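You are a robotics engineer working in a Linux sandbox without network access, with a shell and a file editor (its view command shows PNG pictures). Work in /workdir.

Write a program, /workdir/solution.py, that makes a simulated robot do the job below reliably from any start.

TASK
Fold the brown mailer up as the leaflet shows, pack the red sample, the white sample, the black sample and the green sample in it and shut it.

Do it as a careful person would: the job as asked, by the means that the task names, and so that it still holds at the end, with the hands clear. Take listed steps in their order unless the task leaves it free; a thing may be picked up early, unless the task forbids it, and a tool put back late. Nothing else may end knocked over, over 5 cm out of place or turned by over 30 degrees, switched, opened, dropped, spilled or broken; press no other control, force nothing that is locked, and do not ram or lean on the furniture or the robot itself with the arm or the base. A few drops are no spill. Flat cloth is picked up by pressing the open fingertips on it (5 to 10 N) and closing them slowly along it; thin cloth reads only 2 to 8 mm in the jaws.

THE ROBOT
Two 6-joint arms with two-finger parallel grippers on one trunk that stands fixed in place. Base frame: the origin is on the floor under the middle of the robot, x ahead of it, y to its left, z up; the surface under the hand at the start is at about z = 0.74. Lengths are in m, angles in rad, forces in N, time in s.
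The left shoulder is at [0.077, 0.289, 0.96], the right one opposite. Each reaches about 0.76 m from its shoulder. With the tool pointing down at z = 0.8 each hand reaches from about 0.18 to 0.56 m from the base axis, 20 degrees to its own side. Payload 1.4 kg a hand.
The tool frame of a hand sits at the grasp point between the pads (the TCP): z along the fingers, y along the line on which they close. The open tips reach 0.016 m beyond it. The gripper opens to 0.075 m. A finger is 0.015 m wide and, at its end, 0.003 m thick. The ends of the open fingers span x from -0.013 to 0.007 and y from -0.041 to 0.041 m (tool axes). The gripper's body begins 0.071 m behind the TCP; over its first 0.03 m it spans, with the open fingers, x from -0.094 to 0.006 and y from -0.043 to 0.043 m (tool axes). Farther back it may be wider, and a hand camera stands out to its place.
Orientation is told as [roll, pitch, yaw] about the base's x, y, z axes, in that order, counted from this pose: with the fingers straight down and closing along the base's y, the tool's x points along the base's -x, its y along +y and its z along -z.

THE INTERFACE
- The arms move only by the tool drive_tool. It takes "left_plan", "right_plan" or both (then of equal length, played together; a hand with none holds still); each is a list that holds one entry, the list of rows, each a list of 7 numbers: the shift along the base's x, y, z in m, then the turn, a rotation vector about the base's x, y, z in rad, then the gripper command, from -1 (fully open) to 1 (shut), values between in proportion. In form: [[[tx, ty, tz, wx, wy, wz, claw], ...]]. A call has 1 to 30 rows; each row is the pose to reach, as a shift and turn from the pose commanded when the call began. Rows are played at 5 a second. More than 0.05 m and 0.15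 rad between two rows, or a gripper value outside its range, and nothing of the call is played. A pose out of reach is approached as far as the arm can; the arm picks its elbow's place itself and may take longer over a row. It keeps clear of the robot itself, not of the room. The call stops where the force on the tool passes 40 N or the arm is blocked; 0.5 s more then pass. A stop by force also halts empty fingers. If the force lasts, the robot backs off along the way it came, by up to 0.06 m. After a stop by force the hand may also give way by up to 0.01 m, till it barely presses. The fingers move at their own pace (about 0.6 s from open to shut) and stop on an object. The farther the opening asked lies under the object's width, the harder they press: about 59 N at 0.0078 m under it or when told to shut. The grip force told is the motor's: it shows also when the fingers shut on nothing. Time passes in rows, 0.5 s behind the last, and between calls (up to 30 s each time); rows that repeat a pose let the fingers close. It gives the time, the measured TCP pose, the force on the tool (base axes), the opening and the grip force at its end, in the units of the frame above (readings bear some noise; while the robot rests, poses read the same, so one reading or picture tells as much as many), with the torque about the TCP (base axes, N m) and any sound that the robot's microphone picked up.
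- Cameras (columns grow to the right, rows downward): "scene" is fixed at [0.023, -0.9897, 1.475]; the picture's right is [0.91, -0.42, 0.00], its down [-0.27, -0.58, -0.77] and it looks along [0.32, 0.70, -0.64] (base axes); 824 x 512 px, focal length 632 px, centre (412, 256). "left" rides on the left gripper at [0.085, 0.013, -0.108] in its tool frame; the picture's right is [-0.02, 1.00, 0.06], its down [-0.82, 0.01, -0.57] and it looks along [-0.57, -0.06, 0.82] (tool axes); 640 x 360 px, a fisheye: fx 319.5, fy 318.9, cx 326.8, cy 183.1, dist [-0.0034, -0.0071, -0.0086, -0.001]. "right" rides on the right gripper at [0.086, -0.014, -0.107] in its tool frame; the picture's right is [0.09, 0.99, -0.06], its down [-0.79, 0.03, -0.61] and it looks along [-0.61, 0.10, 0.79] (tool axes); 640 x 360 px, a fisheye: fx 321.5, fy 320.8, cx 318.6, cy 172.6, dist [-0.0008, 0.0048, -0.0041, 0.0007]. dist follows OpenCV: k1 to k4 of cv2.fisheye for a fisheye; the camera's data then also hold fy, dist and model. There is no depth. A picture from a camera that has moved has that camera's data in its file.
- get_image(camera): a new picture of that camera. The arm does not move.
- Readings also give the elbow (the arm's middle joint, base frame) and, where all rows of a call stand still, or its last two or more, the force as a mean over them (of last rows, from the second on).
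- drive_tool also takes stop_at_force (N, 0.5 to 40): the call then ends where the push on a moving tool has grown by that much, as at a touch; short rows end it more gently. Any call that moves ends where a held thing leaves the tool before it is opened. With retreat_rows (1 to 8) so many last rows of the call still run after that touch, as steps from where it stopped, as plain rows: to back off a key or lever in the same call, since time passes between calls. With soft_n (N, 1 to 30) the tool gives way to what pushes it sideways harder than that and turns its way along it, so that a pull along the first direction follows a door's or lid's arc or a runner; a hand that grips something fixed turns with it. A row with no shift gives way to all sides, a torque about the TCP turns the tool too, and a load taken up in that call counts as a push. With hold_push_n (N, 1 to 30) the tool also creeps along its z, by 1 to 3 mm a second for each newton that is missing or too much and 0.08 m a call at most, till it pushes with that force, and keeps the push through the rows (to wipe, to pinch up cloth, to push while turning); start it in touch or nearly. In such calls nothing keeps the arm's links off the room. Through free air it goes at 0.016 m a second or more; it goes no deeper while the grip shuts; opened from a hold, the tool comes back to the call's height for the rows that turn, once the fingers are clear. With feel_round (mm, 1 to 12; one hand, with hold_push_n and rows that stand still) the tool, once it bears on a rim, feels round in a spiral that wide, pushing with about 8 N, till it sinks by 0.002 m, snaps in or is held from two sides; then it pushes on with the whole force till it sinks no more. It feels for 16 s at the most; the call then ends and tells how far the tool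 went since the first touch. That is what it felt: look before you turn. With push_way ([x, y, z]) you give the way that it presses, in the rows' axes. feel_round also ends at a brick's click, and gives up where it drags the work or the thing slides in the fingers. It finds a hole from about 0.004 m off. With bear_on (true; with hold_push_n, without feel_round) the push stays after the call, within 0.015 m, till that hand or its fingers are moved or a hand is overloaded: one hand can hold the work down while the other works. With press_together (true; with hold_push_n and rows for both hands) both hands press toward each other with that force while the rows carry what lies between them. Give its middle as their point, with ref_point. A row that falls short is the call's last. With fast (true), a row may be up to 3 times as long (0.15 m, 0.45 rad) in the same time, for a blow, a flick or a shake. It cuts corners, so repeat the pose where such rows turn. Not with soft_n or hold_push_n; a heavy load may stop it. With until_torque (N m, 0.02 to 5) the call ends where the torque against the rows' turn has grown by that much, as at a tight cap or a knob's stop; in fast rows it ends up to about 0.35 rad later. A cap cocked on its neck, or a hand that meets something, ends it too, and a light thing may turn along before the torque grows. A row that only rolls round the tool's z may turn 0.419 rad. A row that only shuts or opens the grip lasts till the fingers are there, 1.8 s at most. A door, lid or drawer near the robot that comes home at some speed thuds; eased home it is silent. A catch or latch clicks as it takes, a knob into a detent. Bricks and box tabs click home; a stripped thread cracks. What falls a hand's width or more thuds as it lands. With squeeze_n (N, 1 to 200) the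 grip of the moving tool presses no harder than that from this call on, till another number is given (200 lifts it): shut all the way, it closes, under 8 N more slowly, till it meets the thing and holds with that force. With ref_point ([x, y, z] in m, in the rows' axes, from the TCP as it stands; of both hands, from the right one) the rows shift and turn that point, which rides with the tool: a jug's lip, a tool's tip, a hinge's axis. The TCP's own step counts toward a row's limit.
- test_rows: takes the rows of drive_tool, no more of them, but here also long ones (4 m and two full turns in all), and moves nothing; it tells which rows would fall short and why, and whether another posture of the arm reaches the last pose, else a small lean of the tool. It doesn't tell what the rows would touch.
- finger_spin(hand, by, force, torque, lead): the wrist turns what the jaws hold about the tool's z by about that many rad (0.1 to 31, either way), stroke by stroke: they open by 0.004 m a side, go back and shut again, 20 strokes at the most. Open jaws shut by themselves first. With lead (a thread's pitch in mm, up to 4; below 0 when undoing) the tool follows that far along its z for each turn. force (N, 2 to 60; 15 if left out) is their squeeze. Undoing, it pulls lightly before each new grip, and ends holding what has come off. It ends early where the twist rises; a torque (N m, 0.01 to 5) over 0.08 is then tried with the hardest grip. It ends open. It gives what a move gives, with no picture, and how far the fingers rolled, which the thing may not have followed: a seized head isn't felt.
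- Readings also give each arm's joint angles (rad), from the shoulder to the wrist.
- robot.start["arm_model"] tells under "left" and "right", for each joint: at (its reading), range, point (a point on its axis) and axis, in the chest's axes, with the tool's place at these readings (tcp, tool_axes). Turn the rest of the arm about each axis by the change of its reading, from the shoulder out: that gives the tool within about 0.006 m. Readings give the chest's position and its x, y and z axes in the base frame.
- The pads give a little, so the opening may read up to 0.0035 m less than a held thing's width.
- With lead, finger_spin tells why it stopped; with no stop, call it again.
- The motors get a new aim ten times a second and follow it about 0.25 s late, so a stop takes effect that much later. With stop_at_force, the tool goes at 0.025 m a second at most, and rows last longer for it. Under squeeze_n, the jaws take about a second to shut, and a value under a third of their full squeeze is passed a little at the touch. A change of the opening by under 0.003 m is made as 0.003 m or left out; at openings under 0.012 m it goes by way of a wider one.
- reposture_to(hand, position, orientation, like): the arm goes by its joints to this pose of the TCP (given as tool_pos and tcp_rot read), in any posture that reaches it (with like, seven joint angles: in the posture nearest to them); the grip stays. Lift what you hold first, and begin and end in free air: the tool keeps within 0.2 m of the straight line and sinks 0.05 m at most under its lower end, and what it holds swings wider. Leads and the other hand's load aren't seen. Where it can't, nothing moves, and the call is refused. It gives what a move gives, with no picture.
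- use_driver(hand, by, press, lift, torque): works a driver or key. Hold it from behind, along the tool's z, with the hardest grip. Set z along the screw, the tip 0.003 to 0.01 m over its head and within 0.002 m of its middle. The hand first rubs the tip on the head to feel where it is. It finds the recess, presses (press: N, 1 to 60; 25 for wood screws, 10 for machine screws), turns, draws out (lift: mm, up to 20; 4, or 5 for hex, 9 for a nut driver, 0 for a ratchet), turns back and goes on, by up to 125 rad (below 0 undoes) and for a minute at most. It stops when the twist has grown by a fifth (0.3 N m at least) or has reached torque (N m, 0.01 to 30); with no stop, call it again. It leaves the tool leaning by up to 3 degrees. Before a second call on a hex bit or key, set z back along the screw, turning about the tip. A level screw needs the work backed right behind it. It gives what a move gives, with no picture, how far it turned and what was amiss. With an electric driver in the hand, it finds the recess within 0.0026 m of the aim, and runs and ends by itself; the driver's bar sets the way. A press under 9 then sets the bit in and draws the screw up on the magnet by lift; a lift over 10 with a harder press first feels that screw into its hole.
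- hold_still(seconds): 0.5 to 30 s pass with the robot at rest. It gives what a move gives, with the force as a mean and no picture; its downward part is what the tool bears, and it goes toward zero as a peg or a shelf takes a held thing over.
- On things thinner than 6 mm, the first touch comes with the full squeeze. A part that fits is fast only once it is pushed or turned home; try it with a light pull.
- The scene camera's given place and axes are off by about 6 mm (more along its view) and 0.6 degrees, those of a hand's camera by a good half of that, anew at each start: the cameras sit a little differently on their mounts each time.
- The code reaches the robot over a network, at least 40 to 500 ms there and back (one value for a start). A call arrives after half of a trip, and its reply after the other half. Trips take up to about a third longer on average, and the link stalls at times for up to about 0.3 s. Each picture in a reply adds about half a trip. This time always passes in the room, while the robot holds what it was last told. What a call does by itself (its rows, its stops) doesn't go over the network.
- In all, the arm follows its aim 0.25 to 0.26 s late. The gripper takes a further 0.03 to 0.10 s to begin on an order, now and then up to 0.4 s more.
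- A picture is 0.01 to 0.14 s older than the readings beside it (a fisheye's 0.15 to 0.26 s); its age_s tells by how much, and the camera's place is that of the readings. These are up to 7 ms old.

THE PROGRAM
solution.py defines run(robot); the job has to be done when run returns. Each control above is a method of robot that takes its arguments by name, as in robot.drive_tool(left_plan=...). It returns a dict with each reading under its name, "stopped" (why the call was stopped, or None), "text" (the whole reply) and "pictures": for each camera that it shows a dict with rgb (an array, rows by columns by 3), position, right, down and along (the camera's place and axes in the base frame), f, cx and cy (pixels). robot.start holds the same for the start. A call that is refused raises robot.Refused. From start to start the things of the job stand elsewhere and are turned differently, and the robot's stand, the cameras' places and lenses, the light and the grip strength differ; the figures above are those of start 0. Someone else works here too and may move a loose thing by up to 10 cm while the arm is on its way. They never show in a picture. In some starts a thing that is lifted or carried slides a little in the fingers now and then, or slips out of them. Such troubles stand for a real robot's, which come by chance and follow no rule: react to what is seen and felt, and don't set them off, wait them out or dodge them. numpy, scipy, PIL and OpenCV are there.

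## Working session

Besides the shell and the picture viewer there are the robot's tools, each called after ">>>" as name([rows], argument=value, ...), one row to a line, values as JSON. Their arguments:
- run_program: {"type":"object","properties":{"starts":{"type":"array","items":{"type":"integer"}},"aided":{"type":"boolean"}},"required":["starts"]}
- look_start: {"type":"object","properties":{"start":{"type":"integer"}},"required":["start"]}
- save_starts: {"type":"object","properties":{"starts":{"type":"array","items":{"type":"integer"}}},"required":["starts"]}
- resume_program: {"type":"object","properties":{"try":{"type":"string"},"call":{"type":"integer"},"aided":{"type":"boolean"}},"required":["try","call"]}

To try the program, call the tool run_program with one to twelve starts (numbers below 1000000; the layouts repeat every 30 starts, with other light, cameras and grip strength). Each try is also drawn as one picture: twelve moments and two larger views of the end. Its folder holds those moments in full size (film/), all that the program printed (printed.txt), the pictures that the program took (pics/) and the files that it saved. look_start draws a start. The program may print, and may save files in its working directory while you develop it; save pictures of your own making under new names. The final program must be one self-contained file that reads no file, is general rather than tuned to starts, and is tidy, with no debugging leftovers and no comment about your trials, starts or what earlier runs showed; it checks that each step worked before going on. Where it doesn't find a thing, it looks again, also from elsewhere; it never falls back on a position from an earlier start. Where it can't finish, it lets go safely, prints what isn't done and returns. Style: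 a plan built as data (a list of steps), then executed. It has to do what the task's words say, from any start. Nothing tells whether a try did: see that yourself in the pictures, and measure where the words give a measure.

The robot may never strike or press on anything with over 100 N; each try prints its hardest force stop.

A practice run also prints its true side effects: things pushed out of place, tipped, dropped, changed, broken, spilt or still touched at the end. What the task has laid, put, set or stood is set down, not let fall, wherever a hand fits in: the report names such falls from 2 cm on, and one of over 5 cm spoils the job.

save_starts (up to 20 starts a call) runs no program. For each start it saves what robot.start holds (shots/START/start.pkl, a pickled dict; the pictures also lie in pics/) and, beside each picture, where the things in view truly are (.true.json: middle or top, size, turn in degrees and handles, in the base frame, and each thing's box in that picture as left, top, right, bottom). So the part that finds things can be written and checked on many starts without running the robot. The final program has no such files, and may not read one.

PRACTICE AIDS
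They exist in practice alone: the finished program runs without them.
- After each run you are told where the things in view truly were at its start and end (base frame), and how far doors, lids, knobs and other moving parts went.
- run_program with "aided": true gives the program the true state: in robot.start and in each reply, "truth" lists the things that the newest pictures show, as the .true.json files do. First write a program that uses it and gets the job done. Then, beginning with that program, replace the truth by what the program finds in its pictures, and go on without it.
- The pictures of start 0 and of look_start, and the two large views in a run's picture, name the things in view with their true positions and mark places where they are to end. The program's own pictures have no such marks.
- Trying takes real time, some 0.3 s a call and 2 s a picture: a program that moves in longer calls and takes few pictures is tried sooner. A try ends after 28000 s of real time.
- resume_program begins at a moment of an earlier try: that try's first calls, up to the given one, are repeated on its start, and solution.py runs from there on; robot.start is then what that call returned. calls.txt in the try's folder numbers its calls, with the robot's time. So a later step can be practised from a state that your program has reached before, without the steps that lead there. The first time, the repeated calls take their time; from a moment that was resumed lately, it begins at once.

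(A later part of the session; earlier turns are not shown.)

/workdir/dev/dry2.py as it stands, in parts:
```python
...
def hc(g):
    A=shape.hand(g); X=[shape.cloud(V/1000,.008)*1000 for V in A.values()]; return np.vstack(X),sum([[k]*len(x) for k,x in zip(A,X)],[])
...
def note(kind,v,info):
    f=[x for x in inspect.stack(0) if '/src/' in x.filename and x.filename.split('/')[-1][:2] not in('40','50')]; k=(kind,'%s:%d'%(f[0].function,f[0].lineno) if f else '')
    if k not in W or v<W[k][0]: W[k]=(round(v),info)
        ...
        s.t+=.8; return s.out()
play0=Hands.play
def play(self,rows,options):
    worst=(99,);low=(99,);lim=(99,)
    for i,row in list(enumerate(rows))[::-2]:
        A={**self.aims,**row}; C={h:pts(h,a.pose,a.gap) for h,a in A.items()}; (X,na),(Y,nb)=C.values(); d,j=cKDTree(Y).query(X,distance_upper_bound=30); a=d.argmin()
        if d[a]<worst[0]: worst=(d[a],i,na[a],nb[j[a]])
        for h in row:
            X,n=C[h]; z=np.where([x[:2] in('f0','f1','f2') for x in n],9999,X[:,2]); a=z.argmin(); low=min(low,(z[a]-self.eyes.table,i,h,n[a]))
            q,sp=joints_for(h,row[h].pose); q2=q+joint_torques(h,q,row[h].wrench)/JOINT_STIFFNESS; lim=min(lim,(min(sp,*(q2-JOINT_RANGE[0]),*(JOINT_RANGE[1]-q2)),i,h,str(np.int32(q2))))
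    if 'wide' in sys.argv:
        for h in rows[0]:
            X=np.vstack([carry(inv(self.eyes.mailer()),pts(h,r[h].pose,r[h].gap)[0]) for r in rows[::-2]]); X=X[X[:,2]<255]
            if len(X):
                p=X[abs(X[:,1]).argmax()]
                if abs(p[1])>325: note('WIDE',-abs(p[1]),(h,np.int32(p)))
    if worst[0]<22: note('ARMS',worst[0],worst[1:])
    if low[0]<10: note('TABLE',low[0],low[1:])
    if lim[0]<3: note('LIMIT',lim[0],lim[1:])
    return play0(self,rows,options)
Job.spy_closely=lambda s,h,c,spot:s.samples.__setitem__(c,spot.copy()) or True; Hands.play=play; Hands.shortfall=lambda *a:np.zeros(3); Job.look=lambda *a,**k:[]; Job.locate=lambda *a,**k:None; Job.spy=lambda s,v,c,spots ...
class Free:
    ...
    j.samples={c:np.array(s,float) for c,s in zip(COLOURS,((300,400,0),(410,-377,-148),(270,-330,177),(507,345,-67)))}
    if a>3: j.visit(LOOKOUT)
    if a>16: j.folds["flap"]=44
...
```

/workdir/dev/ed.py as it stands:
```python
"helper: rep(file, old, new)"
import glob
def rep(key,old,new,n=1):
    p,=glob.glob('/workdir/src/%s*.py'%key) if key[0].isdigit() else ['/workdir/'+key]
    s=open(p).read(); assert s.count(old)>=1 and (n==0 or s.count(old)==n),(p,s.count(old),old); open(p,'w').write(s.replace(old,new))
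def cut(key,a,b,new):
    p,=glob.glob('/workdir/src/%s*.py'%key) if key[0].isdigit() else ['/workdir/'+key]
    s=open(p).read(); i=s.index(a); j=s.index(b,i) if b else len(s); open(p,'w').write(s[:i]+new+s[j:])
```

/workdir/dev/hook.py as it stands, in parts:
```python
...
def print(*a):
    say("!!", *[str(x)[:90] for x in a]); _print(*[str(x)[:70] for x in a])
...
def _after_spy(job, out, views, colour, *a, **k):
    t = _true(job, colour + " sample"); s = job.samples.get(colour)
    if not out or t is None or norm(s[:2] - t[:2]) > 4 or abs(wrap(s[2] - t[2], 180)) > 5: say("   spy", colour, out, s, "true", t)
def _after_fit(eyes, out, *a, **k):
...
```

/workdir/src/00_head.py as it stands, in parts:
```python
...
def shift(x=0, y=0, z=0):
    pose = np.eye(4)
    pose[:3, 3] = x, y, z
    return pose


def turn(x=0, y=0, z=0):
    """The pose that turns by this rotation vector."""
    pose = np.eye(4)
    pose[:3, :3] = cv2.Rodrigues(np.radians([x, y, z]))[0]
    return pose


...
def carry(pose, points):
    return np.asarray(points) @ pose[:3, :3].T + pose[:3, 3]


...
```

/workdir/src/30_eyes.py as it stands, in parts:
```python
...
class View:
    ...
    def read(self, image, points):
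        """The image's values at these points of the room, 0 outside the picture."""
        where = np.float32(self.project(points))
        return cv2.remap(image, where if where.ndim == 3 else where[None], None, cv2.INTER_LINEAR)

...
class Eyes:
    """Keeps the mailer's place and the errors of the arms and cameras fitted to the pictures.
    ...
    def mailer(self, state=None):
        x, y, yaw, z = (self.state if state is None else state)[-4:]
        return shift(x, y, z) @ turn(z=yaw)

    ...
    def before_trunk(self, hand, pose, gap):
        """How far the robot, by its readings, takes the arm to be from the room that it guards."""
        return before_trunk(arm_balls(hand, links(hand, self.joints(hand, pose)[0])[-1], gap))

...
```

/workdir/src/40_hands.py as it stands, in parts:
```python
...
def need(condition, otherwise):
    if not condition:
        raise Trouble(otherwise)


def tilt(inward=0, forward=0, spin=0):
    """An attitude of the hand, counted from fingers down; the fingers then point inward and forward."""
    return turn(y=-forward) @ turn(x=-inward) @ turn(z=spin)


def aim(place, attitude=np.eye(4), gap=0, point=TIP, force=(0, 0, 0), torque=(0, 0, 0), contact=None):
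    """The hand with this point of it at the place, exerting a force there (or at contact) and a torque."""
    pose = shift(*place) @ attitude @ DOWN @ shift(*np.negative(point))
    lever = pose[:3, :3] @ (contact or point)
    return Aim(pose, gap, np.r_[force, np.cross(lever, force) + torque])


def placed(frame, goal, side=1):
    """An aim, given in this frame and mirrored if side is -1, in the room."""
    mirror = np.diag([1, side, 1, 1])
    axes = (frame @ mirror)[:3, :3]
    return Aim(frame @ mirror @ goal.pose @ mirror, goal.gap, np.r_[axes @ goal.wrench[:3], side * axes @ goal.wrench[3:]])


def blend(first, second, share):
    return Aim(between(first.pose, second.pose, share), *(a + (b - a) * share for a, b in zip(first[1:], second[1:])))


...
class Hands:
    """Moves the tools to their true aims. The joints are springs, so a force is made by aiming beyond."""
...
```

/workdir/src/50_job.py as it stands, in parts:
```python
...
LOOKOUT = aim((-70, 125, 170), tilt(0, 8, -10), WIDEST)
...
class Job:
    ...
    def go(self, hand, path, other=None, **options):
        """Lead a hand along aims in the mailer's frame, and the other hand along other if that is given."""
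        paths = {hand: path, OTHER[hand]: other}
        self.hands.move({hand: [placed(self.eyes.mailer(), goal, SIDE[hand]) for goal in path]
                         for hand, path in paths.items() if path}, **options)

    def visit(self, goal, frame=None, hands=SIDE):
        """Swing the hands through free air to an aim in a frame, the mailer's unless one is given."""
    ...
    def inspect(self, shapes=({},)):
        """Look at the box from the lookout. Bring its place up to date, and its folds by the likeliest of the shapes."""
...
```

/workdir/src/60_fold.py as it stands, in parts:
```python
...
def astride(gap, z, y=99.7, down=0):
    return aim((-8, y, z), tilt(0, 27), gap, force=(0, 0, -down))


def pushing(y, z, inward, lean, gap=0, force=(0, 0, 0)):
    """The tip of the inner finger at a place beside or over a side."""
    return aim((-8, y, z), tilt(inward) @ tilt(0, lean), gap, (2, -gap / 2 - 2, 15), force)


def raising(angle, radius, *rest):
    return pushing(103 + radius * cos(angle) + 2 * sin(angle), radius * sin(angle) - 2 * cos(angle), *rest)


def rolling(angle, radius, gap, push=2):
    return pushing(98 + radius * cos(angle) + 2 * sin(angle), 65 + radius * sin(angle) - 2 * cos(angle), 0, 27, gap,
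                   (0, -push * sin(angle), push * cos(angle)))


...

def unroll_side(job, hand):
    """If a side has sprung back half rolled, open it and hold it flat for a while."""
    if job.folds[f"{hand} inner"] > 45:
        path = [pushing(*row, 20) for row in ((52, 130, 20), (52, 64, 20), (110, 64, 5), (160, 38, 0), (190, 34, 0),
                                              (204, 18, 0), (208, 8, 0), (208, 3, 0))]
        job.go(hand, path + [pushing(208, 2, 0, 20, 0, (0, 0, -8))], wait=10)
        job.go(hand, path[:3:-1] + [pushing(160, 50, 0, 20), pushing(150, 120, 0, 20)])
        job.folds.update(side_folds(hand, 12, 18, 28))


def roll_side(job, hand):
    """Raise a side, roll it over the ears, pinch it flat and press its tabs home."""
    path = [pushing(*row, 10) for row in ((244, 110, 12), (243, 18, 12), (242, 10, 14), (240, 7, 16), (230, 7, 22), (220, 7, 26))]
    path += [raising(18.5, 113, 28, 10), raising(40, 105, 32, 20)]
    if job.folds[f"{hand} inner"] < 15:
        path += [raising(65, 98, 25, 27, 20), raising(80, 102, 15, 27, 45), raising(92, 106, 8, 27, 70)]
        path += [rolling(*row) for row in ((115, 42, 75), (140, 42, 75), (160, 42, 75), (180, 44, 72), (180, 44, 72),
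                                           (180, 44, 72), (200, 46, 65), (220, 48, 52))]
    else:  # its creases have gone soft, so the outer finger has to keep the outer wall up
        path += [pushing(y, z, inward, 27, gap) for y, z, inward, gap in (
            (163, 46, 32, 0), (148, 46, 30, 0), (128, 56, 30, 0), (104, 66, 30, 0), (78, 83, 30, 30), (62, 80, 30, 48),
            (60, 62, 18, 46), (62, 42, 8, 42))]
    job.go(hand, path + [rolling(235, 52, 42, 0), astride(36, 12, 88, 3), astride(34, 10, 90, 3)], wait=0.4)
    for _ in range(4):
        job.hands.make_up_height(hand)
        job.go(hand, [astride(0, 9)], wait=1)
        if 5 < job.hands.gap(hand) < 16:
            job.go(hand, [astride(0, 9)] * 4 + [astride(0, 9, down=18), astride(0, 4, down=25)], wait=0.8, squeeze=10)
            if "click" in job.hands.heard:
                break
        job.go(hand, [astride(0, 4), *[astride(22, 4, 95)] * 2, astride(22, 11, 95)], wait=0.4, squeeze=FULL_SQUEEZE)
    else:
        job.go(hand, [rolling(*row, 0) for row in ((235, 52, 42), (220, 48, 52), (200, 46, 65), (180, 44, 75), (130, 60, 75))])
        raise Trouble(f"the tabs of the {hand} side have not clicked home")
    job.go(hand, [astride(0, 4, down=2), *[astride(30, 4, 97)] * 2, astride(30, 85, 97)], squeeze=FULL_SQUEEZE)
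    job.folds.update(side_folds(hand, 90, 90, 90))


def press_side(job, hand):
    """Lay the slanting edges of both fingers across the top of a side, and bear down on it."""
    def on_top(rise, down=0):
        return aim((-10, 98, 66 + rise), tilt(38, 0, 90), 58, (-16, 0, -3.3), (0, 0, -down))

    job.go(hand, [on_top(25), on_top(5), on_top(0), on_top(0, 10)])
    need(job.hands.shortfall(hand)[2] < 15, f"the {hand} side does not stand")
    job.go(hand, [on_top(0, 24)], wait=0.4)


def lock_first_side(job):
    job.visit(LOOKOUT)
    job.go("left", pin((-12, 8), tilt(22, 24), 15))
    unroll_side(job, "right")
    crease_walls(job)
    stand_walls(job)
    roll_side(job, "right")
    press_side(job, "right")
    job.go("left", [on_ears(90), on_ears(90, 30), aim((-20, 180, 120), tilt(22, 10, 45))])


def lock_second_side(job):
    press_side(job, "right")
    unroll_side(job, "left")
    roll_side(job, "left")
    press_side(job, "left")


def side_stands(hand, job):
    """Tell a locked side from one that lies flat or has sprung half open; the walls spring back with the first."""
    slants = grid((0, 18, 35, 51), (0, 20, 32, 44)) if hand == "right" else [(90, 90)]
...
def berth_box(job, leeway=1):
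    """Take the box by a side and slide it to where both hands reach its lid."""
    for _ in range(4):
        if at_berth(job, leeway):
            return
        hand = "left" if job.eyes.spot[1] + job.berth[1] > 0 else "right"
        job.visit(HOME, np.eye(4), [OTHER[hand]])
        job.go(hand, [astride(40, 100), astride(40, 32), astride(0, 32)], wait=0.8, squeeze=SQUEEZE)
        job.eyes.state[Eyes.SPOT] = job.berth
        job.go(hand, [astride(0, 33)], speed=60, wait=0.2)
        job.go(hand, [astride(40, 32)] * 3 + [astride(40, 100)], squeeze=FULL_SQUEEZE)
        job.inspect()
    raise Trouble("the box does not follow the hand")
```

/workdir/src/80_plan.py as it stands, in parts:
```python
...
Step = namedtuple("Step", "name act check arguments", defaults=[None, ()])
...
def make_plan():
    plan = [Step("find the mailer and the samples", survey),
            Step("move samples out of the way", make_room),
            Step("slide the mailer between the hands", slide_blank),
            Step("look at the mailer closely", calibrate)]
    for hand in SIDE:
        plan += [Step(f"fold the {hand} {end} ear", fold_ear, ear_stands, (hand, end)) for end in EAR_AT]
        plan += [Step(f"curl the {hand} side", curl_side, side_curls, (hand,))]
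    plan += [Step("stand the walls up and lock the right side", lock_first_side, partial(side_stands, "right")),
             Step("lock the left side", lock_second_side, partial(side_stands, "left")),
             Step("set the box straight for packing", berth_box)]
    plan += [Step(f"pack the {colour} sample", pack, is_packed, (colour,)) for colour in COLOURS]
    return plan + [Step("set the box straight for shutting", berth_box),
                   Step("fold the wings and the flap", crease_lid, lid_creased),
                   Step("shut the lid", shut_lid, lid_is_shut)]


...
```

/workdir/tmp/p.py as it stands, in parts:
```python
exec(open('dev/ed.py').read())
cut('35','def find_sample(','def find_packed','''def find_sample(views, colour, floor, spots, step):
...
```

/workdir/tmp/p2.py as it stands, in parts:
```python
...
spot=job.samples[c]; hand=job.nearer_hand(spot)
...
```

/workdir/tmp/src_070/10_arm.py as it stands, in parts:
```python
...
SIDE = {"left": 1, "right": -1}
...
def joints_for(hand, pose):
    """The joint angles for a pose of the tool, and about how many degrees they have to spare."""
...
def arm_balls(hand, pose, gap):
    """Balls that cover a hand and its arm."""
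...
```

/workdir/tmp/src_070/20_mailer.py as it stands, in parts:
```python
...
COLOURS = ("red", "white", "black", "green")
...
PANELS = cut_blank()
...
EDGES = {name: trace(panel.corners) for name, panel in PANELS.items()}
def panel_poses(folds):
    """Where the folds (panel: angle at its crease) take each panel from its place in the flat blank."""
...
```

```bash
cd /workdir && python - <<'E'
s=open('dev/dry2.py').read()
s=s.replace("def play(self,rows,options):\n","def play(self,rows):\n    lid=(99,); PP=panel_poses({**j.folds,'back':max(j.folds['back'],0)+1*(j.folds['back']>80)}); K=[k for k in PP if k in('lid','flap') or 'wing' in k]; cp=[carry(self.eyes.mailer()@PP[k],PTS[k]) for k in K]; cn=sum([[k]*len(c) for k,c in zip(K,cp)],[]); LT=cKDTree(np.vstack(cp))\n").replace("play0(self,rows,options)","play0(self,rows)")
s=s.replace("for i,row in list(enumerate(rows))[::-2]:","for i,row in list(enumerate(rows))[::-1]:")
s=s.replace("            q,sp=joints_for(h,row[h].pose);","            dd,jj=LT.query(X,distance_upper_bound=40); a=dd.argmin()\n            if dd[a]<lid[0]: lid=(dd[a],'%d/%d'%(i,len(rows)),h,n[a],cn[jj[a]])\n            q,sp=joints_for(h,row[h].pose);")
s=s.replace("    if low[0]<10:","    if lid[0]<25 and j.folds['back']>80: note('LID',lid[0],lid[1:])\n    if low[0]<10:")
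s=s.replace("play0=Hands.play","PTS={k:np.vstack([EDGES[k][0].mean(0)+(EDGES[k][0]-EDGES[k][0].mean(0))*t for t in np.linspace(0,1,14)]) for k in PANELS}\nplay0=Hands.play")
s=s.replace("Job.locate=lambda *a,**k:None;","Job.locate=lambda *a,**k:None; Eyes.likeliest=lambda *a:{}; Hands.gap=lambda *a:8; Hands.heard=property(lambda s:'click',lambda s,v:None);")
s=s.replace("    if a>3: j.visit(LOOKOUT)","    j.upturned=dict.fromkeys(COLOURS,False)\n    if a>3: j.visit(LOOKOUT)\n    if a>9: j.folds.update({k:88 for k in PANELS if 'ear' in k})")
open('dev/dry2.py','w').write(s)
E
python dev/dry2.py 391,-4,0 steps=10-17; sed -n 1,73p src/20_mailer.py
```

```text
# ---------------------------------------------------------------- the mailer and the samples

CARD = 3
SAMPLE = np.array([62, 42, 18])
COLOURS = ("red", "white", "black", "green")
Panel = namedtuple("Panel", "parent hinge outward corners")


def cut_blank():
    """The panels of the flat blank. Each hangs on its parent by a crease through the point hinge."""
    def whole(half):
        return half + [(x, -y) for x, y in reversed(half)]

    panels = {
        "floor": Panel(None, None, None, whole([(-64, 103.2), (64, 103.2)])),
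        "front": Panel("floor", (-64, 0), (-1, 0), whole([(-126.4, 100), (-64, 100)])),
        "back": Panel("floor", (64, 0), (1, 0), whole([(64, 100), (127.2, 100)])),
        "lid": Panel("back", (127.2, 0), (1, 0), whole([(127.2, 92), (251.5, 92)])),
        "flap": Panel("lid", (251.5, 0), (1, 0), whole([(251.5, 88), (293, 87), (303, 83), (308, 72)])),
    }
    for hand, side in SIDE.items():
        for name, parent, corners in (
                ("front ear", "front", [(-124.5, 100), (-121.5, 133), (-110, 159.7), (-67, 159.7), (-66, 100)]),
                ("back ear", "back", [(66, 100), (67, 159.7), (110, 159.7), (121.5, 133), (124.5, 100)]),
                ("outer", "floor", [(-64.5, 103.2), (-64.5, 166.2), (64.5, 166.2), (64.5, 103.2)]),
                ("top", f"{hand} outer", [(-60.5, 166.2), (-60.5, 173.1), (60.5, 173.1), (60.5, 166.2)]),
                ("inner", f"{hand} top", [(-60.5, 173.1), (-58.5, 233.2), (-45, 233.2), (-45, 236.1), (-22, 236.1),
                                          (-22, 233.2), (22, 233.2), (22, 236.1), (45, 236.1), (45, 233.2),
                                          (58.5, 233.2), (60.5, 173.1)]),
                ("wing", "lid", [(129, 92), (131, 103), (138.5, 114), (148, 124), (163, 135), (182, 145.7),
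                                 (226.5, 145.7), (244, 92)])):
            panels[f"{hand} {name}"] = Panel(parent, (0, side * corners[0][1]), (0, side),
                                             [(x, side * y) for x, y in corners])
    return panels


def trace(corners):
    """Points all round a panel, the way its edge runs at each, and their distance from a corner."""
    rows = []
    for a, b in zip(np.array(corners), np.roll(corners, -1, 0)):
        length = norm(b - a)
        for along in np.linspace(0, length, int(length / 5) + 1, endpoint=False):
            rows.append([*(a + (b - a) * along / length), 0, *((b - a) / length), 0, min(along, length - along)])
    rows = np.array(rows)
    return rows[:, :3], rows[:, 3:6], rows[:, 6]


PANELS = cut_blank()
BODY = ["floor", "front", "back"] + [f"{hand} {part}" for hand in SIDE for part in ("outer", "top")]
EDGES = {name: trace(panel.corners) for name, panel in PANELS.items()}


def panel_poses(folds):
    """Where the folds (panel: angle at its crease) take each panel from its place in the flat blank."""
    poses = {"floor": np.eye(4)}
    for name, (parent, hinge, outward, _) in PANELS.items():
        if parent:
            angle = folds.get(name, 0)
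            bend = turn(outward[1] * angle, -outward[0] * angle)
            poses[name] = poses[parent] @ shift(*hinge) @ bend @ shift(-hinge[0], -hinge[1])
    return poses


def card_points(folds, pitch):
    """Points spread evenly over the card."""
    flat = grid(np.arange(-120, 310, pitch), np.r_[-np.arange(pitch, 234, pitch), np.arange(0, 234, pitch)], [0])
    points = []
    for name, pose in panel_poses(folds).items():
        outline = np.float32(PANELS[name].corners)
        points.append(carry(pose, flat[[cv2.pointPolygonTest(outline, (x, y), False) > 0 for x, y, _ in flat]]))
    return np.vstack(points)

Traceback (most recent call last):
  File "/workdir/dev/dry2.py", line 66, in <module>
    if a>3: j.visit(LOOKOUT)
            ~~~~~~~^^^^^^^^^
  File "/workdir/src/50_job.py", line 38, in visit
    self.hands.move({hand: self.hands.swing(hand, placed(frame, goal, SIDE[hand])) for hand in hands}, 220, 0.2)
    ~~~~~~~~~~~~~~~^^^^^^^^^^^^^^^^^^^^^^^^^^^^^^^^^^^^^^^^^^^^^^^^^^^^^^^^^^^^^^^^^^^^^^^^^^^^^^^^^^^^^^^^^^^^^
  File "/workdir/src/40_hands.py", line 104, in move
    rows = self.play(rows)
  File "/workdir/dev/dry2.py", line 37, in play
    lid=(99,); PP=panel_poses({**j.folds,'back':max(j.folds['back'],0)+1*(j.folds['back']>80)}); K=[k for k in PP if k in('lid','flap') or 'wing' in k]; cp=[carry(self.eyes.mailer()@PP[k],PTS[k]) for k in K]; cn=sum([[k]*len(c) for k,c in zip(K,cp)],[]); LT=cKDTree(np.vstack(cp))
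                                 ^
UnboundLocalError: cannot access local variable 'j' where it is not associated with a value
```

```bash
cd /workdir && sed -i "s/d,j=cKDTree(Y)/d,jx=cKDTree(Y)/; s/nb\[j\[a\]\]/nb[jx[a]]/" dev/dry2.py && python dev/dry2.py 391,-4,0 steps=10-17 2>&1 | tail -30
```

```text
== 391,-4,0 357s 130 calls
  LID roll_side:203 13 20/33 right f5+1 flap
  LID roll_side:206 15 0/7 right f5-1 right wing
  LID roll_side:208 15 6/13 right f5-1 right wing
  LID roll_side:215 14 9/10 right f5+1 lid
  LID press_side:224 0 2/19 right rail flap
  LID press_side:226 21 4/5 right f5+1 right wing
  LID lock_first_side:237 9 0/13 left f5-1 left wing
  LID side_stands:252 8 6/21 left f5-1 left wing
  LID pack:160 6 8/9 left f5-1 lid
  LID put:101 6 0/6 left f5-1 lid
  LID put:102 6 8/9 left f5+1 left wing
  LID put:103 11 0/3 right f5-1 lid
  LID  19 0/7 left f5+1 flap
  LID take:81 18 7/8 left f5-1 left wing
  LID take:87 12 0/6 right f5+1 right wing
  LID take:88 22 6/7 right rail right wing
```

```bash
cd /workdir && sed -i "s/k=(kind,'%s:%d'%(f\[0\].function,f\[0\].lineno) if f else '')/k=(kind,'<'.join('%s:%d'%(x.function[:12],x.lineno) for x in f[:2]))/" dev/dry2.py && cat > tmp/c1.py <<'E'
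import sys; sys.argv=['x']
exec(open('/workdir/dev/dry2.py').read())
PP=panel_poses({'back':91}); K=[k for k in PP if k in('lid','flap') or 'wing' in k]; LT=cKDTree(np.vstack([carry(PP[k],PTS[k]) for k in K]))
def on_top(rise, down=0): return aim((-10, 98, 66 + rise), tilt(38, 0, 90), 58, (-16, 0, -3.3), (0, 0, -down))
def ev(path):
    o=[];tr=[];sp=[]
    for a,b in zip(path,path[1:]):
        for t in np.linspace(0,1,11)[1:]:
            g=blend(a,b,t); X,n=hc(round(float(g.gap)/5)*5); o.append(round(LT.query(carry(g.pose,X))[0].min()))
            for M in (shift(378,-30,742)@turn(z=4),shift(378,72,742)@turn(z=-4),shift(378,-30,742)@turn(z=-4),shift(378,72,742)@turn(z=4),shift(405,72,742)@turn(z=-4),shift(405,-30,742)@turn(z=4)):
                for h in SIDE:
                    P=placed(M,g,SIDE[h]).pose; tr.append(before_trunk(arm_balls(h,P,g.gap))); sp.append(joints_for(h,P)[1])
    print(o,'trunk %.0f spare %.0f'%(min(tr),min(sp)))
ev([LOOKOUT,on_top(25)]); ev([astride(30,85,97),on_top(25)])
for v in (aim((-60,115,130),tilt(25,0,50),40),aim((-55,110,125),tilt(30,0,70),40),aim((-70,110,135),tilt(30,0,60),40)):
    print(); ev([LOOKOUT,v,on_top(25)]); ev([astride(30,85,97),v,on_top(25)])
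E
python tmp/c1.py
```

```text
[35, 18, 15, 20, 8, 1, 7, 15, 19, 21] trunk 110 spare -10
[3, 0, 1, 1, 1, 1, 2, 11, 18, 21] trunk 51 spare -10

[45, 37, 32, 34, 41, 47, 43, 41, 44, 53, 51, 48, 45, 41, 38, 35, 32, 29, 26, 21] trunk 100 spare -10
[11, 10, 10, 18, 21, 23, 26, 31, 41, 53, 51, 48, 45, 41, 38, 35, 32, 29, 26, 21] trunk 54 spare -10

[42, 32, 30, 40, 44, 39, 41, 51, 60, 68, 63, 57, 52, 47, 43, 38, 34, 31, 27, 21] trunk 96 spare -10
[9, 8, 12, 14, 16, 21, 34, 45, 57, 68, 63, 57, 52, 47, 43, 38, 34, 31, 27, 21] trunk 55 spare -10

[45, 37, 34, 40, 50, 49, 47, 52, 60, 73, 68, 62, 57, 52, 47, 42, 37, 33, 28, 21] trunk 91 spare -10
[11, 11, 13, 20, 24, 27, 35, 45, 59, 73, 68, 62, 57, 52, 47, 42, 37, 33, 28, 21] trunk 56 spare -10
```

```bash
cd /workdir && cat >> tmp/c1.py <<'E'
for x in (378,405):
  for y in (-30,0,30,72):
    print(x,y,[[round(joints_for(h,placed(shift(x,y,742)@turn(z=yaw),on_top(25),SIDE[h]).pose)[1]) for h in SIDE] for yaw in (-4,0,4)])
E
python tmp/c1.py | tail -8; sed -n 1,60p src/57_slide.py
```

```text
378 -30 [[10, 11], [4, 17], [-2, 22]]
378 0 [[16, 4], [10, 10], [4, 16]]
378 30 [[22, -2], [17, 4], [11, 10]]
378 72 [[31, -10], [26, -4], [21, 2]]
405 -30 [[11, 12], [6, 17], [0, 23]]
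405 0 [[17, 5], [11, 11], [5, 17]]
405 30 [[23, 0], [17, 6], [12, 11]]
405 72 [[32, -8], [26, -2], [21, 4]]
# ---------------------------------------------------------------- sliding the blank to where both hands reach it

BEST_SPOT = np.array([390, 0, 0])
RIM = np.vstack([edge[0][::3] for edge in EDGES.values()])
WRISTS = grid((-20, 25, 70, 115), (-335, -290, -245, 245, 290, 335), [0])
FINGERS = np.vstack([grid(range(-135, 330, 15), range(-180, 181, 15), [0]), grid(range(-45, 20, 15), range(-315, 316, 15), [0]),
                     grid(range(-30, 50, 15), range(-255, 256, 15), [0])])
FRONT_EARS, EAR_ROOM = grid([-90], (-166, 166), [0]), 282
HUB = 70


def glide(start, end, shares):
    """Spots of the blank on its way between two spots, as it turns about its hub."""
    start, end = (in_room(spot, HUB, 0, 0) for spot in (start, end))
    return np.array([in_room(start + (end - start) * share, -HUB, 0, 0) for share in shares])


def spots_along(route):
    return np.vstack([glide(a, b, np.linspace(0, 1, 2 + int(norm((b - a) * (1, 1, 4)) / 15))) for a, b in zip(route, route[1:])])


def plan_route(job):
    """Choose where to fold the blank, the way to slide it there, and a berth for the box."""
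    table, start = job.table, job.eyes.spot

    def pinch(spots, points, wanted):
        return np.maximum(wanted - table.room(lay_out(spots, points)), 0).max(1)

    spots = BEST_SPOT + grid(np.arange(-24, 25, 4), np.arange(-72, 73, 6), np.arange(-6, 7, 2))
    overhang = np.maximum(18 - table.inset(lay_out(spots, FRONT_EARS)).min(1), 0)
    awkward = (((spots - BEST_SPOT) / (5, 12, 1.5)) ** 2).sum(1) + pinch(spots, WRISTS, 30)
    cramped = np.maximum(EAR_ROOM + 6 - lay_out(spots, FRONT_EARS)[..., 0].min(1), 0)
    job.berth = BEST_SPOT + np.clip(spots[awkward.argmin()] - BEST_SPOT, (-10, -24, -2), (2, 24, 2))
    crowded = 2 * pinch(spots, RIM, 22) + 10 * (table.room(lay_out(spots, RIM)) < 5).sum(1)
    end = spots[np.argmin(awkward + overhang + 30 * cramped + crowded)]
    routes = [[start, end]]
    for x, y in grid(np.arange(360, 500, 20), np.arange(-80, 161, 20)):
        routes.append([start, *(in_room((x, y, yaw), -HUB, 0, 0) for yaw in (start[2], end[2])), end])

    def cost(route):
        way = spots_along(route)
        return len(way) + 5 * len(route) + 3 * pinch(way, RIM, 30).max() + max(120 - lay_out(way, RIM)[..., 0].min(), 0)

    job.route = min(routes, key=cost)


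def make_room(job):
    """Move aside each sample that the blank or the folding hands would meet."""
    take_stock(job)
    plan_route(job)
    swept = cKDTree(np.vstack([*lay_out(spots_along(job.route), np.vstack([RIM, card_points({}, 20)]))])[:, :2])
    worked = cKDTree(lay_out(job.route[-1], FINGERS)[0, :, :2])

    def leeway(points):
        return np.minimum(swept.query(points[:, :2])[0] - 25, worked.query(points[:, :2])[0] - 20)

    in_the_way = [colour for colour, spot in job.samples.items() if leeway(sample_points(spot)[0]).min() < 0]
    in_the_way.sort(key=lambda colour: abs(job.samples[colour][1]))
    while in_the_way:
        colour = in_the_way.pop()
```

```bash
cd /workdir && dev/tr 084_start37 203 244 | grep -v "^[0-9]* [a-z_]*  |$"| cut -c1-150; echo; dev/tr 084_start53 192 210 | grep -v "^[0-9]* [a-z_]*  |$" | cut -c1-170; echo;  dev/tr 084_start35 186 198 | grep -v "^[0-9]* [a-z_]*  |$" | cut -c1-170
```

```text
203 roll_side L -12,96,46 g65  | F89
204 roll_side L 0,86,14 g34  | F86
206 make_up_h L -1,86,13 g34 F3,-2,5  |
209 roll_side L -1,97,11 g0  |
210 roll_side L -1,93,13 g22  |
211 make_up_h L -2,93,13 g22  |
214 make_up_h L -2,93,13 g22  |
215 roll_side L -2,97,12 g0  |
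216 roll_side L -2,95,12 g22  |
217 roll_side L -2,98,11 g0  |
218 roll_side L -2,95,12 g22  |
219 roll_side L -3,98,12 g0  |
220 roll_side L -2,95,12 g22  | M(406,31,746,-11,0)
221 roll_side L -8,102,111 g74  |
222 let_go R -7,-73,65 g74  | M(409,33,746,-10,0)
223 let_go L -58,101,210 g74  |
224 let_go R -11,-142,146 g74  |
225 visit L -134,268,183 g74  |
226 visit R -125,-270,186 g74  |
227 visit L -68,124,170 g74 R -70,-124,170 g74  |
231 press_sid L -99,78,170 g74 R -17,-72,65 g58 F-1,-2,13  |
232 press_sid R -20,-77,58 g58 F3,-1,25  |
233 roll_side L -6,92,68 g73  | lT74 lI21 lO85
234 roll_side L -7,90,11 g34  | lI58 lO89 lT98
235 roll_side L -6,101,12 g9  | lI108 lT72
236 roll_side L -16,101,-2 g9 F2,-3,22 heard: click, click | lI98 lT82
237 roll_side L -8,100,84 g30  |
238 press_sid L -11,74,64 g57 F-1,-1,11  |
239 press_sid L -14,72,59 g57 F0,2,23 R -20,-77,57 g58 F4,-1,22  | lT95 lI86
240 visit L -9,71,124 g58 R -19,-71,120 g58  |
241 visit L -69,125,169 g72 R -71,-125,171 g74  |


193 press_sid L -117,62,171 g75 R -20,-70,67 g59 F0,0,14  | M(424,38,733,-14,0)
194 press_sid R -26,-75,59 g59 F3,0,24  |
195 roll_side L -8,93,66 g72  | lT71 lI21 lO90
196 roll_side L -6,92,11 g32  | lI57 lT99
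197 roll_side L -4,103,12 g8  | M(424,36,733,-15,0) lI110 lT70
198 roll_side L -1,102,4 g9 R -21,-65,78 g59 stopped in row 10 (left hand): the force on the tool passed its limit heard: click, click | M(429,34,734,-14,1) lI99 lT81
199 start_afr L -3,102,4 g9 R -21,-70,71 g59  |
201 start_afr L -3,103,4 g9  |
202 let_go L -3,104,4 g39 R -19,-69,72 g75  | M(424,33,733,-16,0)
203 let_go L -56,102,112 g39  |
204 let_go L -55,101,112 g39 R -23,-148,141 g75  | M(421,31,733,-16,0)
205 visit L -213,192,195 g75  |
206 visit R -83,-340,183 g75  |
207 visit L -71,124,170 g75 R -73,-129,159 g75  |


186 press_sid R -27,-74,58 g56 F2,-1,25  |
187 roll_side L -8,93,66 g73  | lT70 lI22 lO90
188 roll_side L -5,93,10 g34  | lI57 lT99
189 roll_side L -5,104,11 g8  | lI109 lT71
190 roll_side L -14,105,-1 g9 F1,0,25 heard: click, click | lI99 lT82
191 roll_side L -8,98,84 g30  |
192 press_sid L -11,74,64 g59 F-1,0,12  |
193 press_sid L -12,75,60 g59 F-1,0,26  | lT94 lI86
194 visit L -9,72,122 g59 R -26,-74,123 g57  |
195 visit L -72,125,169 g74 R -71,-125,169 g75  |
```

```bash
cd /workdir && cp -r src tmp/src_084 && python - <<'E'
exec(open('dev/ed.py').read())
cut('60','def unroll_side','    for _ in range(4):\n        job.hands.make_up_height','''def roll_side(job, hand):
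    """Raise a side, roll it over the ears, pinch it flat and press its tabs home."""
    path = [pushing(*row, 10) for row in ((244, 110, 12), (243, 18, 12), (242, 10, 14), (240, 7, 16), (230, 7, 22),
                                          (220, 7, 26))]
    path += [raising(*row) for row in ((18.5, 113, 28, 10), (40, 105, 32, 20), (65, 98, 25, 27, 20),
                                       (80, 102, 15, 27, 45), (92, 106, 8, 27, 70))]
    job.go(hand, path + [rolling(115, 42, 75), rolling(140, 42, 75), rolling(160, 42, 75), rolling(180, 44, 72)])
    job.go(hand, [rolling(200, 46, 65), rolling(220, 48, 52), rolling(235, 52, 42, 0),
                  astride(36, 12, 88, 3), astride(34, 10, 90, 3)], wait=0.4)
''')
rep('60','    unroll_side(job, "right")\n','')
rep('60','''    unroll_side(job, "left")
    roll_side(job, "left")
    press_side(job, "left")
''','''    roll_side(job, "left")


def square_second_side(job):
    press_side(job, "left")
    job.inspect()
''')
rep('60','def lock_first_side(job):\n','def lock_first_side(job):\n    need(job.folds["right inner"] < 45, "the right side has sprung back half rolled")\n')
rep('60','def lock_second_side(job):\n','def lock_second_side(job):\n    need(job.folds["left inner"] < 45, "the left side has sprung back half rolled")\n    if abs(job.eyes.spot[2]) > 9:\n        berth_box(job, 2)\n')
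rep('60','job.go(hand, [on_top(25), on_top(5)','job.go(hand, [aim((-65, 112, 130), tilt(28, 0, 55), 40), on_top(25), on_top(5)')
rep('60','job.berth[1] > 0 else','job.berth[1] > 0 and job.folds["left outer"] > 80 else')
rep('80','''             Step("set the box straight for packing"''','''             Step("press the left side square", square_second_side),
             Step("set the box straight for packing"''')
E
sed -n '/^def roll_side/,/^def at_berth/p' src/60_fold.py; python dev/dry2.py 391,-4,0 382,72,4 steps=10-20 2>&1 | tail -50; cat src/70_lid.py
```

```text
def roll_side(job, hand):
    """Raise a side, roll it over the ears, pinch it flat and press its tabs home."""
    path = [pushing(*row, 10) for row in ((244, 110, 12), (243, 18, 12), (242, 10, 14), (240, 7, 16), (230, 7, 22),
                                          (220, 7, 26))]
    path += [raising(*row) for row in ((18.5, 113, 28, 10), (40, 105, 32, 20), (65, 98, 25, 27, 20),
                                       (80, 102, 15, 27, 45), (92, 106, 8, 27, 70))]
    job.go(hand, path + [rolling(115, 42, 75), rolling(140, 42, 75), rolling(160, 42, 75), rolling(180, 44, 72)])
    job.go(hand, [rolling(200, 46, 65), rolling(220, 48, 52), rolling(235, 52, 42, 0),
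                  astride(36, 12, 88, 3), astride(34, 10, 90, 3)], wait=0.4)
    for _ in range(4):
        job.hands.make_up_height(hand)
        job.go(hand, [astride(0, 9)], wait=1)
        if 5 < job.hands.gap(hand) < 16:
            job.go(hand, [astride(0, 9)] * 4 + [astride(0, 9, down=18), astride(0, 4, down=25)], wait=0.8, squeeze=10)
            if "click" in job.hands.heard:
                break
        job.go(hand, [astride(0, 4), *[astride(22, 4, 95)] * 2, astride(22, 11, 95)], wait=0.4, squeeze=FULL_SQUEEZE)
    else:
        job.go(hand, [rolling(*row, 0) for row in ((235, 52, 42), (220, 48, 52), (200, 46, 65), (180, 44, 75), (130, 60, 75))])
        raise Trouble(f"the tabs of the {hand} side have not clicked home")
    job.go(hand, [astride(0, 4, down=2), *[astride(30, 4, 97)] * 2, astride(30, 85, 97)], squeeze=FULL_SQUEEZE)
    job.folds.update(side_folds(hand, 90, 90, 90))


def press_side(job, hand):
    """Lay the slanting edges of both fingers across the top of a side, and bear down on it."""
    def on_top(rise, down=0):
        return aim((-10, 98, 66 + rise), tilt(38, 0, 90), 58, (-16, 0, -3.3), (0, 0, -down))

    job.go(hand, [aim((-65, 112, 130), tilt(28, 0, 55), 40), on_top(25), on_top(5), on_top(0), on_top(0, 10)])
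    need(job.hands.shortfall(hand)[2] < 15, f"the {hand} side does not stand")
    job.go(hand, [on_top(0, 24)], wait=0.4)


def lock_first_side(job):
    need(job.folds["right inner"] < 45, "the right side has sprung back half rolled")
    job.visit(LOOKOUT)
    job.go("left", pin((-12, 8), tilt(22, 24), 15))
    crease_walls(job)
    stand_walls(job)
    roll_side(job, "right")
    press_side(job, "right")
    job.go("left", [on_ears(90), on_ears(90, 30), aim((-20, 180, 120), tilt(22, 10, 45))])


def lock_second_side(job):
    need(job.folds["left inner"] < 45, "the left side has sprung back half rolled")
    if abs(job.eyes.spot[2]) > 9:
        berth_box(job, 2)
    press_side(job, "right")
    roll_side(job, "left")


def square_second_side(job):
    press_side(job, "left")
    job.inspect()


def side_stands(hand, job):
    """Tell a locked side from one that lies flat or has sprung half open; the walls spring back with the first."""
    slants = grid((0, 18, 35, 51), (0, 20, 32, 44)) if hand == "right" else [(90, 90)]
    loose = [{**side_folds(hand, *angles), "front": front, "back": back}
             for angles in ((0, 16, 6), (12, 18, 28), (14, 34, 64), (48, 38, 62)) for front, back in slants]
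    job.inspect(loose + [{**side_folds(hand, 90, 90, 90), "front": 90, "back": 90}])
    return job.folds[f"{hand} outer"] > 80


def at_berth(job, leeway):
  LID roll_side:194<lock_second_:231 15 6/13 left f5+1 left wing
  LID roll_side:201<lock_second_:231 14 9/10 left f5-1 lid
  LID press_side:210<square_secon:235 21 14/19 left f5-1 left wing
  LID press_side:212<square_secon:235 21 4/5 left f5-1 left wing
  LID square_secon:236 9 6/21 left f5-1 left wing
  BODY take:87<pack:157 5 left cam
  LID pack:160 6 8/9 left f5-1 lid
  LID put:101<pack:162 6 0/6 left f5-1 lid
  LID put:102<pack:162 6 8/9 left f5+1 left wing
  LID put:103<pack:162 11 0/3 right f5-1 lid
  LID  19 0/9 left f5+1 flap
  LID take:81<pack:157 18 7/8 left f5-1 left wing
  LID take:87<pack:157 12 0/6 right f5+1 right wing
  LID take:88<pack:157 22 6/7 right rail right wing
  LID crease_lid:48 12 7/8 left rail left wing
  LID crease_lid:49 1 5/6 left f1+1 left wing
  LID crease_lid:51 1 0/1 left f1+1 left wing
  LID fold_wing:35<crease_lid:52 15 7/8 right f1-1 right wing
  LID fold_wing:36<crease_lid:52 1 2/7 right f0-1 right wing
  LID fold_wing:37<crease_lid:52 1 6/8 right rail right wing
  LIMIT fold_wing:37<crease_lid:52 -1 7 right [ 19  41 103  10 -56 118]
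  LID fold_wing:39<crease_lid:52 1 3/4 right f2-1 right wing
  LIMIT fold_wing:39<crease_lid:52 0 0 right [ 19  43 100  12 -56 118]
  LID fold_wing:41<crease_lid:52 1 1/6 right rail right wing
  LIMIT fold_wing:41<crease_lid:52 0 1 right [ 19  41 102  10 -56 118]
  LID crease_lid:53 1 13/14 right f0-1 flap
  LIMIT crease_lid:53 1 6 right [ 20  33  90  33 -51 117]
  LID crease_lid:55 0 1/28 right f1+1 flap
  LIMIT crease_lid:55 2 0 right [ 20  29  97  23 -49 115]
  LID crease_lid:56 1 5/6 left f1+1 left wing
  LID crease_lid:58 0 4/5 right f0-1 flap
  LID fold_wing:35<crease_lid:59 15 7/8 left f1+1 left wing
  LID fold_wing:36<crease_lid:59 1 2/7 left f0+1 left wing
  LID fold_wing:37<crease_lid:59 1 6/8 left rail left wing
  LID fold_wing:39<crease_lid:59 1 3/4 left f2+1 left wing
  LID fold_wing:41<crease_lid:59 1 1/6 left rail left wing
  LID crease_lid:60 0 3/16 right f0-1 flap
  LID lid_creased:64 10 15/21 left f5-1 flap
  LID tuck_flap:98<shut_lid:119 12 2/25 left f4-1 flap
  LID tuck_flap:102<shut_lid:119 17 6/7 right f0+1 flap
  LIMIT tuck_flap:102<shut_lid:119 -13 5 right [ 41  59  13  84 -15 -51]
  LID tuck_flap:103<shut_lid:119 0 6/18 right f0-1 flap
  LIMIT tuck_flap:103<shut_lid:119 -1 0 right [ 42  60  13  83 -15 -50]
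  LID tuck_flap:107<shut_lid:119 0 1/2 right rail flap
  LID tuck_flap:112<shut_lid:119 7 0/4 right rail flap
  LID tuck_flap:113<shut_lid:119 20 4/5 right j5 flap
  LID tuck_flap:114<shut_lid:119 10 7/8 right j5 flap
  LID shut_lid:123 10 41/42 right j5 flap
  LID shut_lid:124 1 5/11 right f5-1 flap
  LID lid_is_shut:130 3 16/21 left f5-1 flap
# ---------------------------------------------------------------- shutting the lid

LID_HINGE, LID = shift(64, 0, 63.2), 124.3
TUCK_AT, FORK = 40, 62
ABOVE_LID = aim((-20, 110, 190), tilt(20, 8, -70), WIDEST)


def at_lid(before, y, up, inward, gap, forward=0, front_finger=False, force=(0, 0, 0), torque=0):
    """The hand coming from the side at the upright lid, its jaws closing across the lid."""
    return aim(carry(LID_HINGE, (-before, y, up)), tilt(inward, forward, 90), gap,
               (2, front_finger * (gap / 2 + 1.5), 15), force, (0, torque, 0))


def on_lid(gap=0, y=77, down=0, torque=0):
    return at_lid(0, y, 70, 65, gap, force=(0, 0, -down), torque=torque)


def on_flap(angle, gap=0, reach=28, y=52, down=0, torque=0):
    return at_lid(reach * sin(angle), y, LID + reach * cos(angle), 55, gap, angle, force=(0, 0, -down),
                  torque=down * reach * sin(angle) - torque)


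def over_wing(before, gap=WIDEST):
    return at_lid(before, 120, 135, 50, gap)


def behind_wing(angle, radius, gap, off=3, push=0):
    return at_lid(radius * sin(angle) - off * cos(angle), 92 + radius * cos(angle) + off * sin(angle), 68,
                  np.interp(angle, (30, 110), (48, 60)), gap, 0, True, (-push * cos(angle), -push * sin(angle), 0))


def fold_wing(job, hand):
    """Push a wing round and pinch it against the lid for a moment, so that it springs back to square."""
    at = behind_wing
    job.go(hand, [over_wing(0), over_wing(-57), at(0, 44, 75, 18)])
    job.go(hand, [at(0, 44, 75)] + [at(angle, 44, 75, push=2.5) for angle in (10, 30, 50)], speed=60)
    job.go(hand, [at(70, 44, 70, push=3), at(90, 44, 60, push=3), at(105, 42, 50, push=3), at(120, 42, 40, push=1.5),
                  at(135, 42, 33), at(150, 40, 23)], speed=60)
    job.go(hand, [at(180, 35, 0, 1.5)], wait=0.6)
    pinched = job.hands.gap(hand)
    job.go(hand, [at(150, 40, 26), at(120, 42, 46), at(95, 42, 60), at(60, 60, 75)])
    need(3.5 < pinched < 14, f"the {hand} wing was not folded over")
    job.folds[f"{hand} wing"] = 92


def crease_lid(job):
    job.visit(over_wing(70))
    job.go("left", [over_wing(0, 60), on_lid(60, 95), on_lid(60)], wait=0.2)
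    job.go("left", [on_lid()], wait=0.6)
    job.holds_card("left", "lid")
    job.go("left", [on_lid(down=6)])
    fold_wing(job, "right")
    job.go("right", [on_flap(0, 60, 35, 120), on_flap(0, 60), on_flap(0, 60), on_flap(0)], wait=0.6)
    job.holds_card("right", "flap")
    job.go("right", [on_flap(angle, torque=200) for angle in (15, 35, 55, 75, 84)], [on_lid(down=6, torque=200)], wait=3)
    job.go("right", [on_flap(65, torque=100), on_flap(44)], [on_lid(down=6)])
    job.folds["flap"] = 44
    job.go("right", [on_flap(44, down=6)], [on_lid(), on_lid(40), on_lid(40), on_lid(50, 100)])
    fold_wing(job, "left")
    job.go("right", [on_flap(44), on_flap(44, 50), on_flap(44, 50), on_flap(44, 50, 35, 120), over_wing(90)], [over_wing(90)])


def lid_creased(job):
    views = job.inspect()
    job.gauge(views, "lid", -20, 40, 2)
    job.gauge(views, "flap", 0, 90)
    return all([job.gauge(views, f"{hand} wing", 0, 120, 6) > 60 for hand in SIDE])


def on_rim(rise, out=0, down=0):
    return aim((-28, 100 + out, 64.5 + rise), tilt(55, 0, 90), 50, (-2, 0, 16), (0, 0, -down))


def tucking(lid, flap, forward, bend=0, close=0, off=2):
    """The front fingertip on the flap, with the force that gives the torques bend at the flap and close at the lid."""
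    frame = LID_HINGE @ turn(y=-lid) @ shift(z=LID) @ turn(y=-flap)
    across = bend / TUCK_AT
    along = (close - across * (TUCK_AT + LID * cos(flap))) / (LID * sin(flap))
    return aim(carry(frame, (off, 0, TUCK_AT)), tilt(26, forward, -90), FORK, (4, -FORK / 2 - 1, 16),
               frame[:3, :3] @ (-across, 0, along))


def pressing(lid, forward, push, gap=WIDEST, off=2):
    """The rear fingertip on the middle of the lid."""
    frame = LID_HINGE @ turn(y=-lid)
    return aim(carry(frame, (off, 0, LID / 2)), tilt(26, forward, -90), gap, (4, gap / 2 + 1, 16),
               frame[:3, :3] @ (-push, 0, 0))


def forking(lid, bend, push=3.7):
    """The front fingertip on the bent flap and the rear one on the lid, each pushing square on its panel."""
    front = tucking(lid, 112, lid - 51, bend, -bend / 6)
    return front._replace(wrench=front.wrench + pressing(lid, lid - 51, push, FORK).wrench)


def tuck_flap(job):
    """Lead the lid down by its flap and bend that on the way, so that it comes down behind the front wall."""
    job.go("left", [on_rim(70, 22), on_rim(25, 18), on_rim(12), on_rim(6), on_rim(2), on_rim(0), on_rim(0, down=15)])
    need(job.hands.shortfall("left")[2] < 15, "the fingers have slipped off the rim")
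    job.visit(aim((-20, 110, 265), tilt(20, 15, -45), WIDEST), hands=["right"])
    lid, flap = job.folds["lid"], job.folds["flap"]
    job.go("right", [tucking(lid, flap, 8, off=30), tucking(lid, flap, 8, off=12)])
    job.go("right", [tucking(lid + (48 - lid) * down, flap + (110 - flap) * bent, *rest) for down, bent, *rest in (
        (0, 0, 8), (0.29, 0.06, 6, 60, 190), (0.46, 0.33, 3, 120, 200), (0.62, 0.55, 0, 170, 200),
        (0.81, 0.77, 0, 185, 200), (1, 1, 2, 200, 200))], speed=50)
    for bend in (225, 265, 305, 350):
        job.go("right", [forking(54, bend)], speed=50)
        if job.hands.shortfall("right") @ job.eyes.mailer()[:3, :3] @ (cos(14), 0, -sin(14)) < 2:
            break
    else:
        raise Trouble("the flap does not bend")
    job.go("right", [forking(62, bend), forking(73, bend, 4.5)], speed=50)
    job.go("right", [pressing(76, 14, 4.5), pressing(80, 6, 5), pressing(85, 0, 5)], speed=50)
    job.go("right", [pressing(90, -4, 6)], [on_rim(0), on_rim(15, 20), on_rim(60, 25)], speed=80)


def shut_lid(job):
    if job.folds["flap"] < 88:
        tuck_flap(job)
    else:
        job.visit(ABOVE_LID, hands=["right"])
        job.go("right", [pressing(job.folds["lid"], 0, 0, off=off) for off in (50, 20, 2)] + [pressing(90, -4, 6)], speed=50)
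    job.go("right", [pressing(90, -4, 14)], speed=50, wait=8)
    job.go("right", [pressing(90, -4, 0), pressing(90, 0, 0, off=80), ABOVE_LID])


def lid_is_shut(job):
    tucked = [{"lid": lid, "flap": np.interp(lid, (64, 78, 91), (102, 99, 89))} for lid in range(64, 93, 2)]
    untucked = [{"lid": lid, "flap": flap} for lid, flap in grid(range(0, 67, 6), range(30, 81, 10))]
    job.inspect(tucked + untucked)
    return job.folds["lid"] > 85
```

```bash
cd /workdir && sed -i 's/norm(s\[:2\] - t\[:2\]) > 4 or/norm(s[:2] - t[:2]) > 8 or/' dev/hook.py && dev/build && echo built
```

```text
built
```

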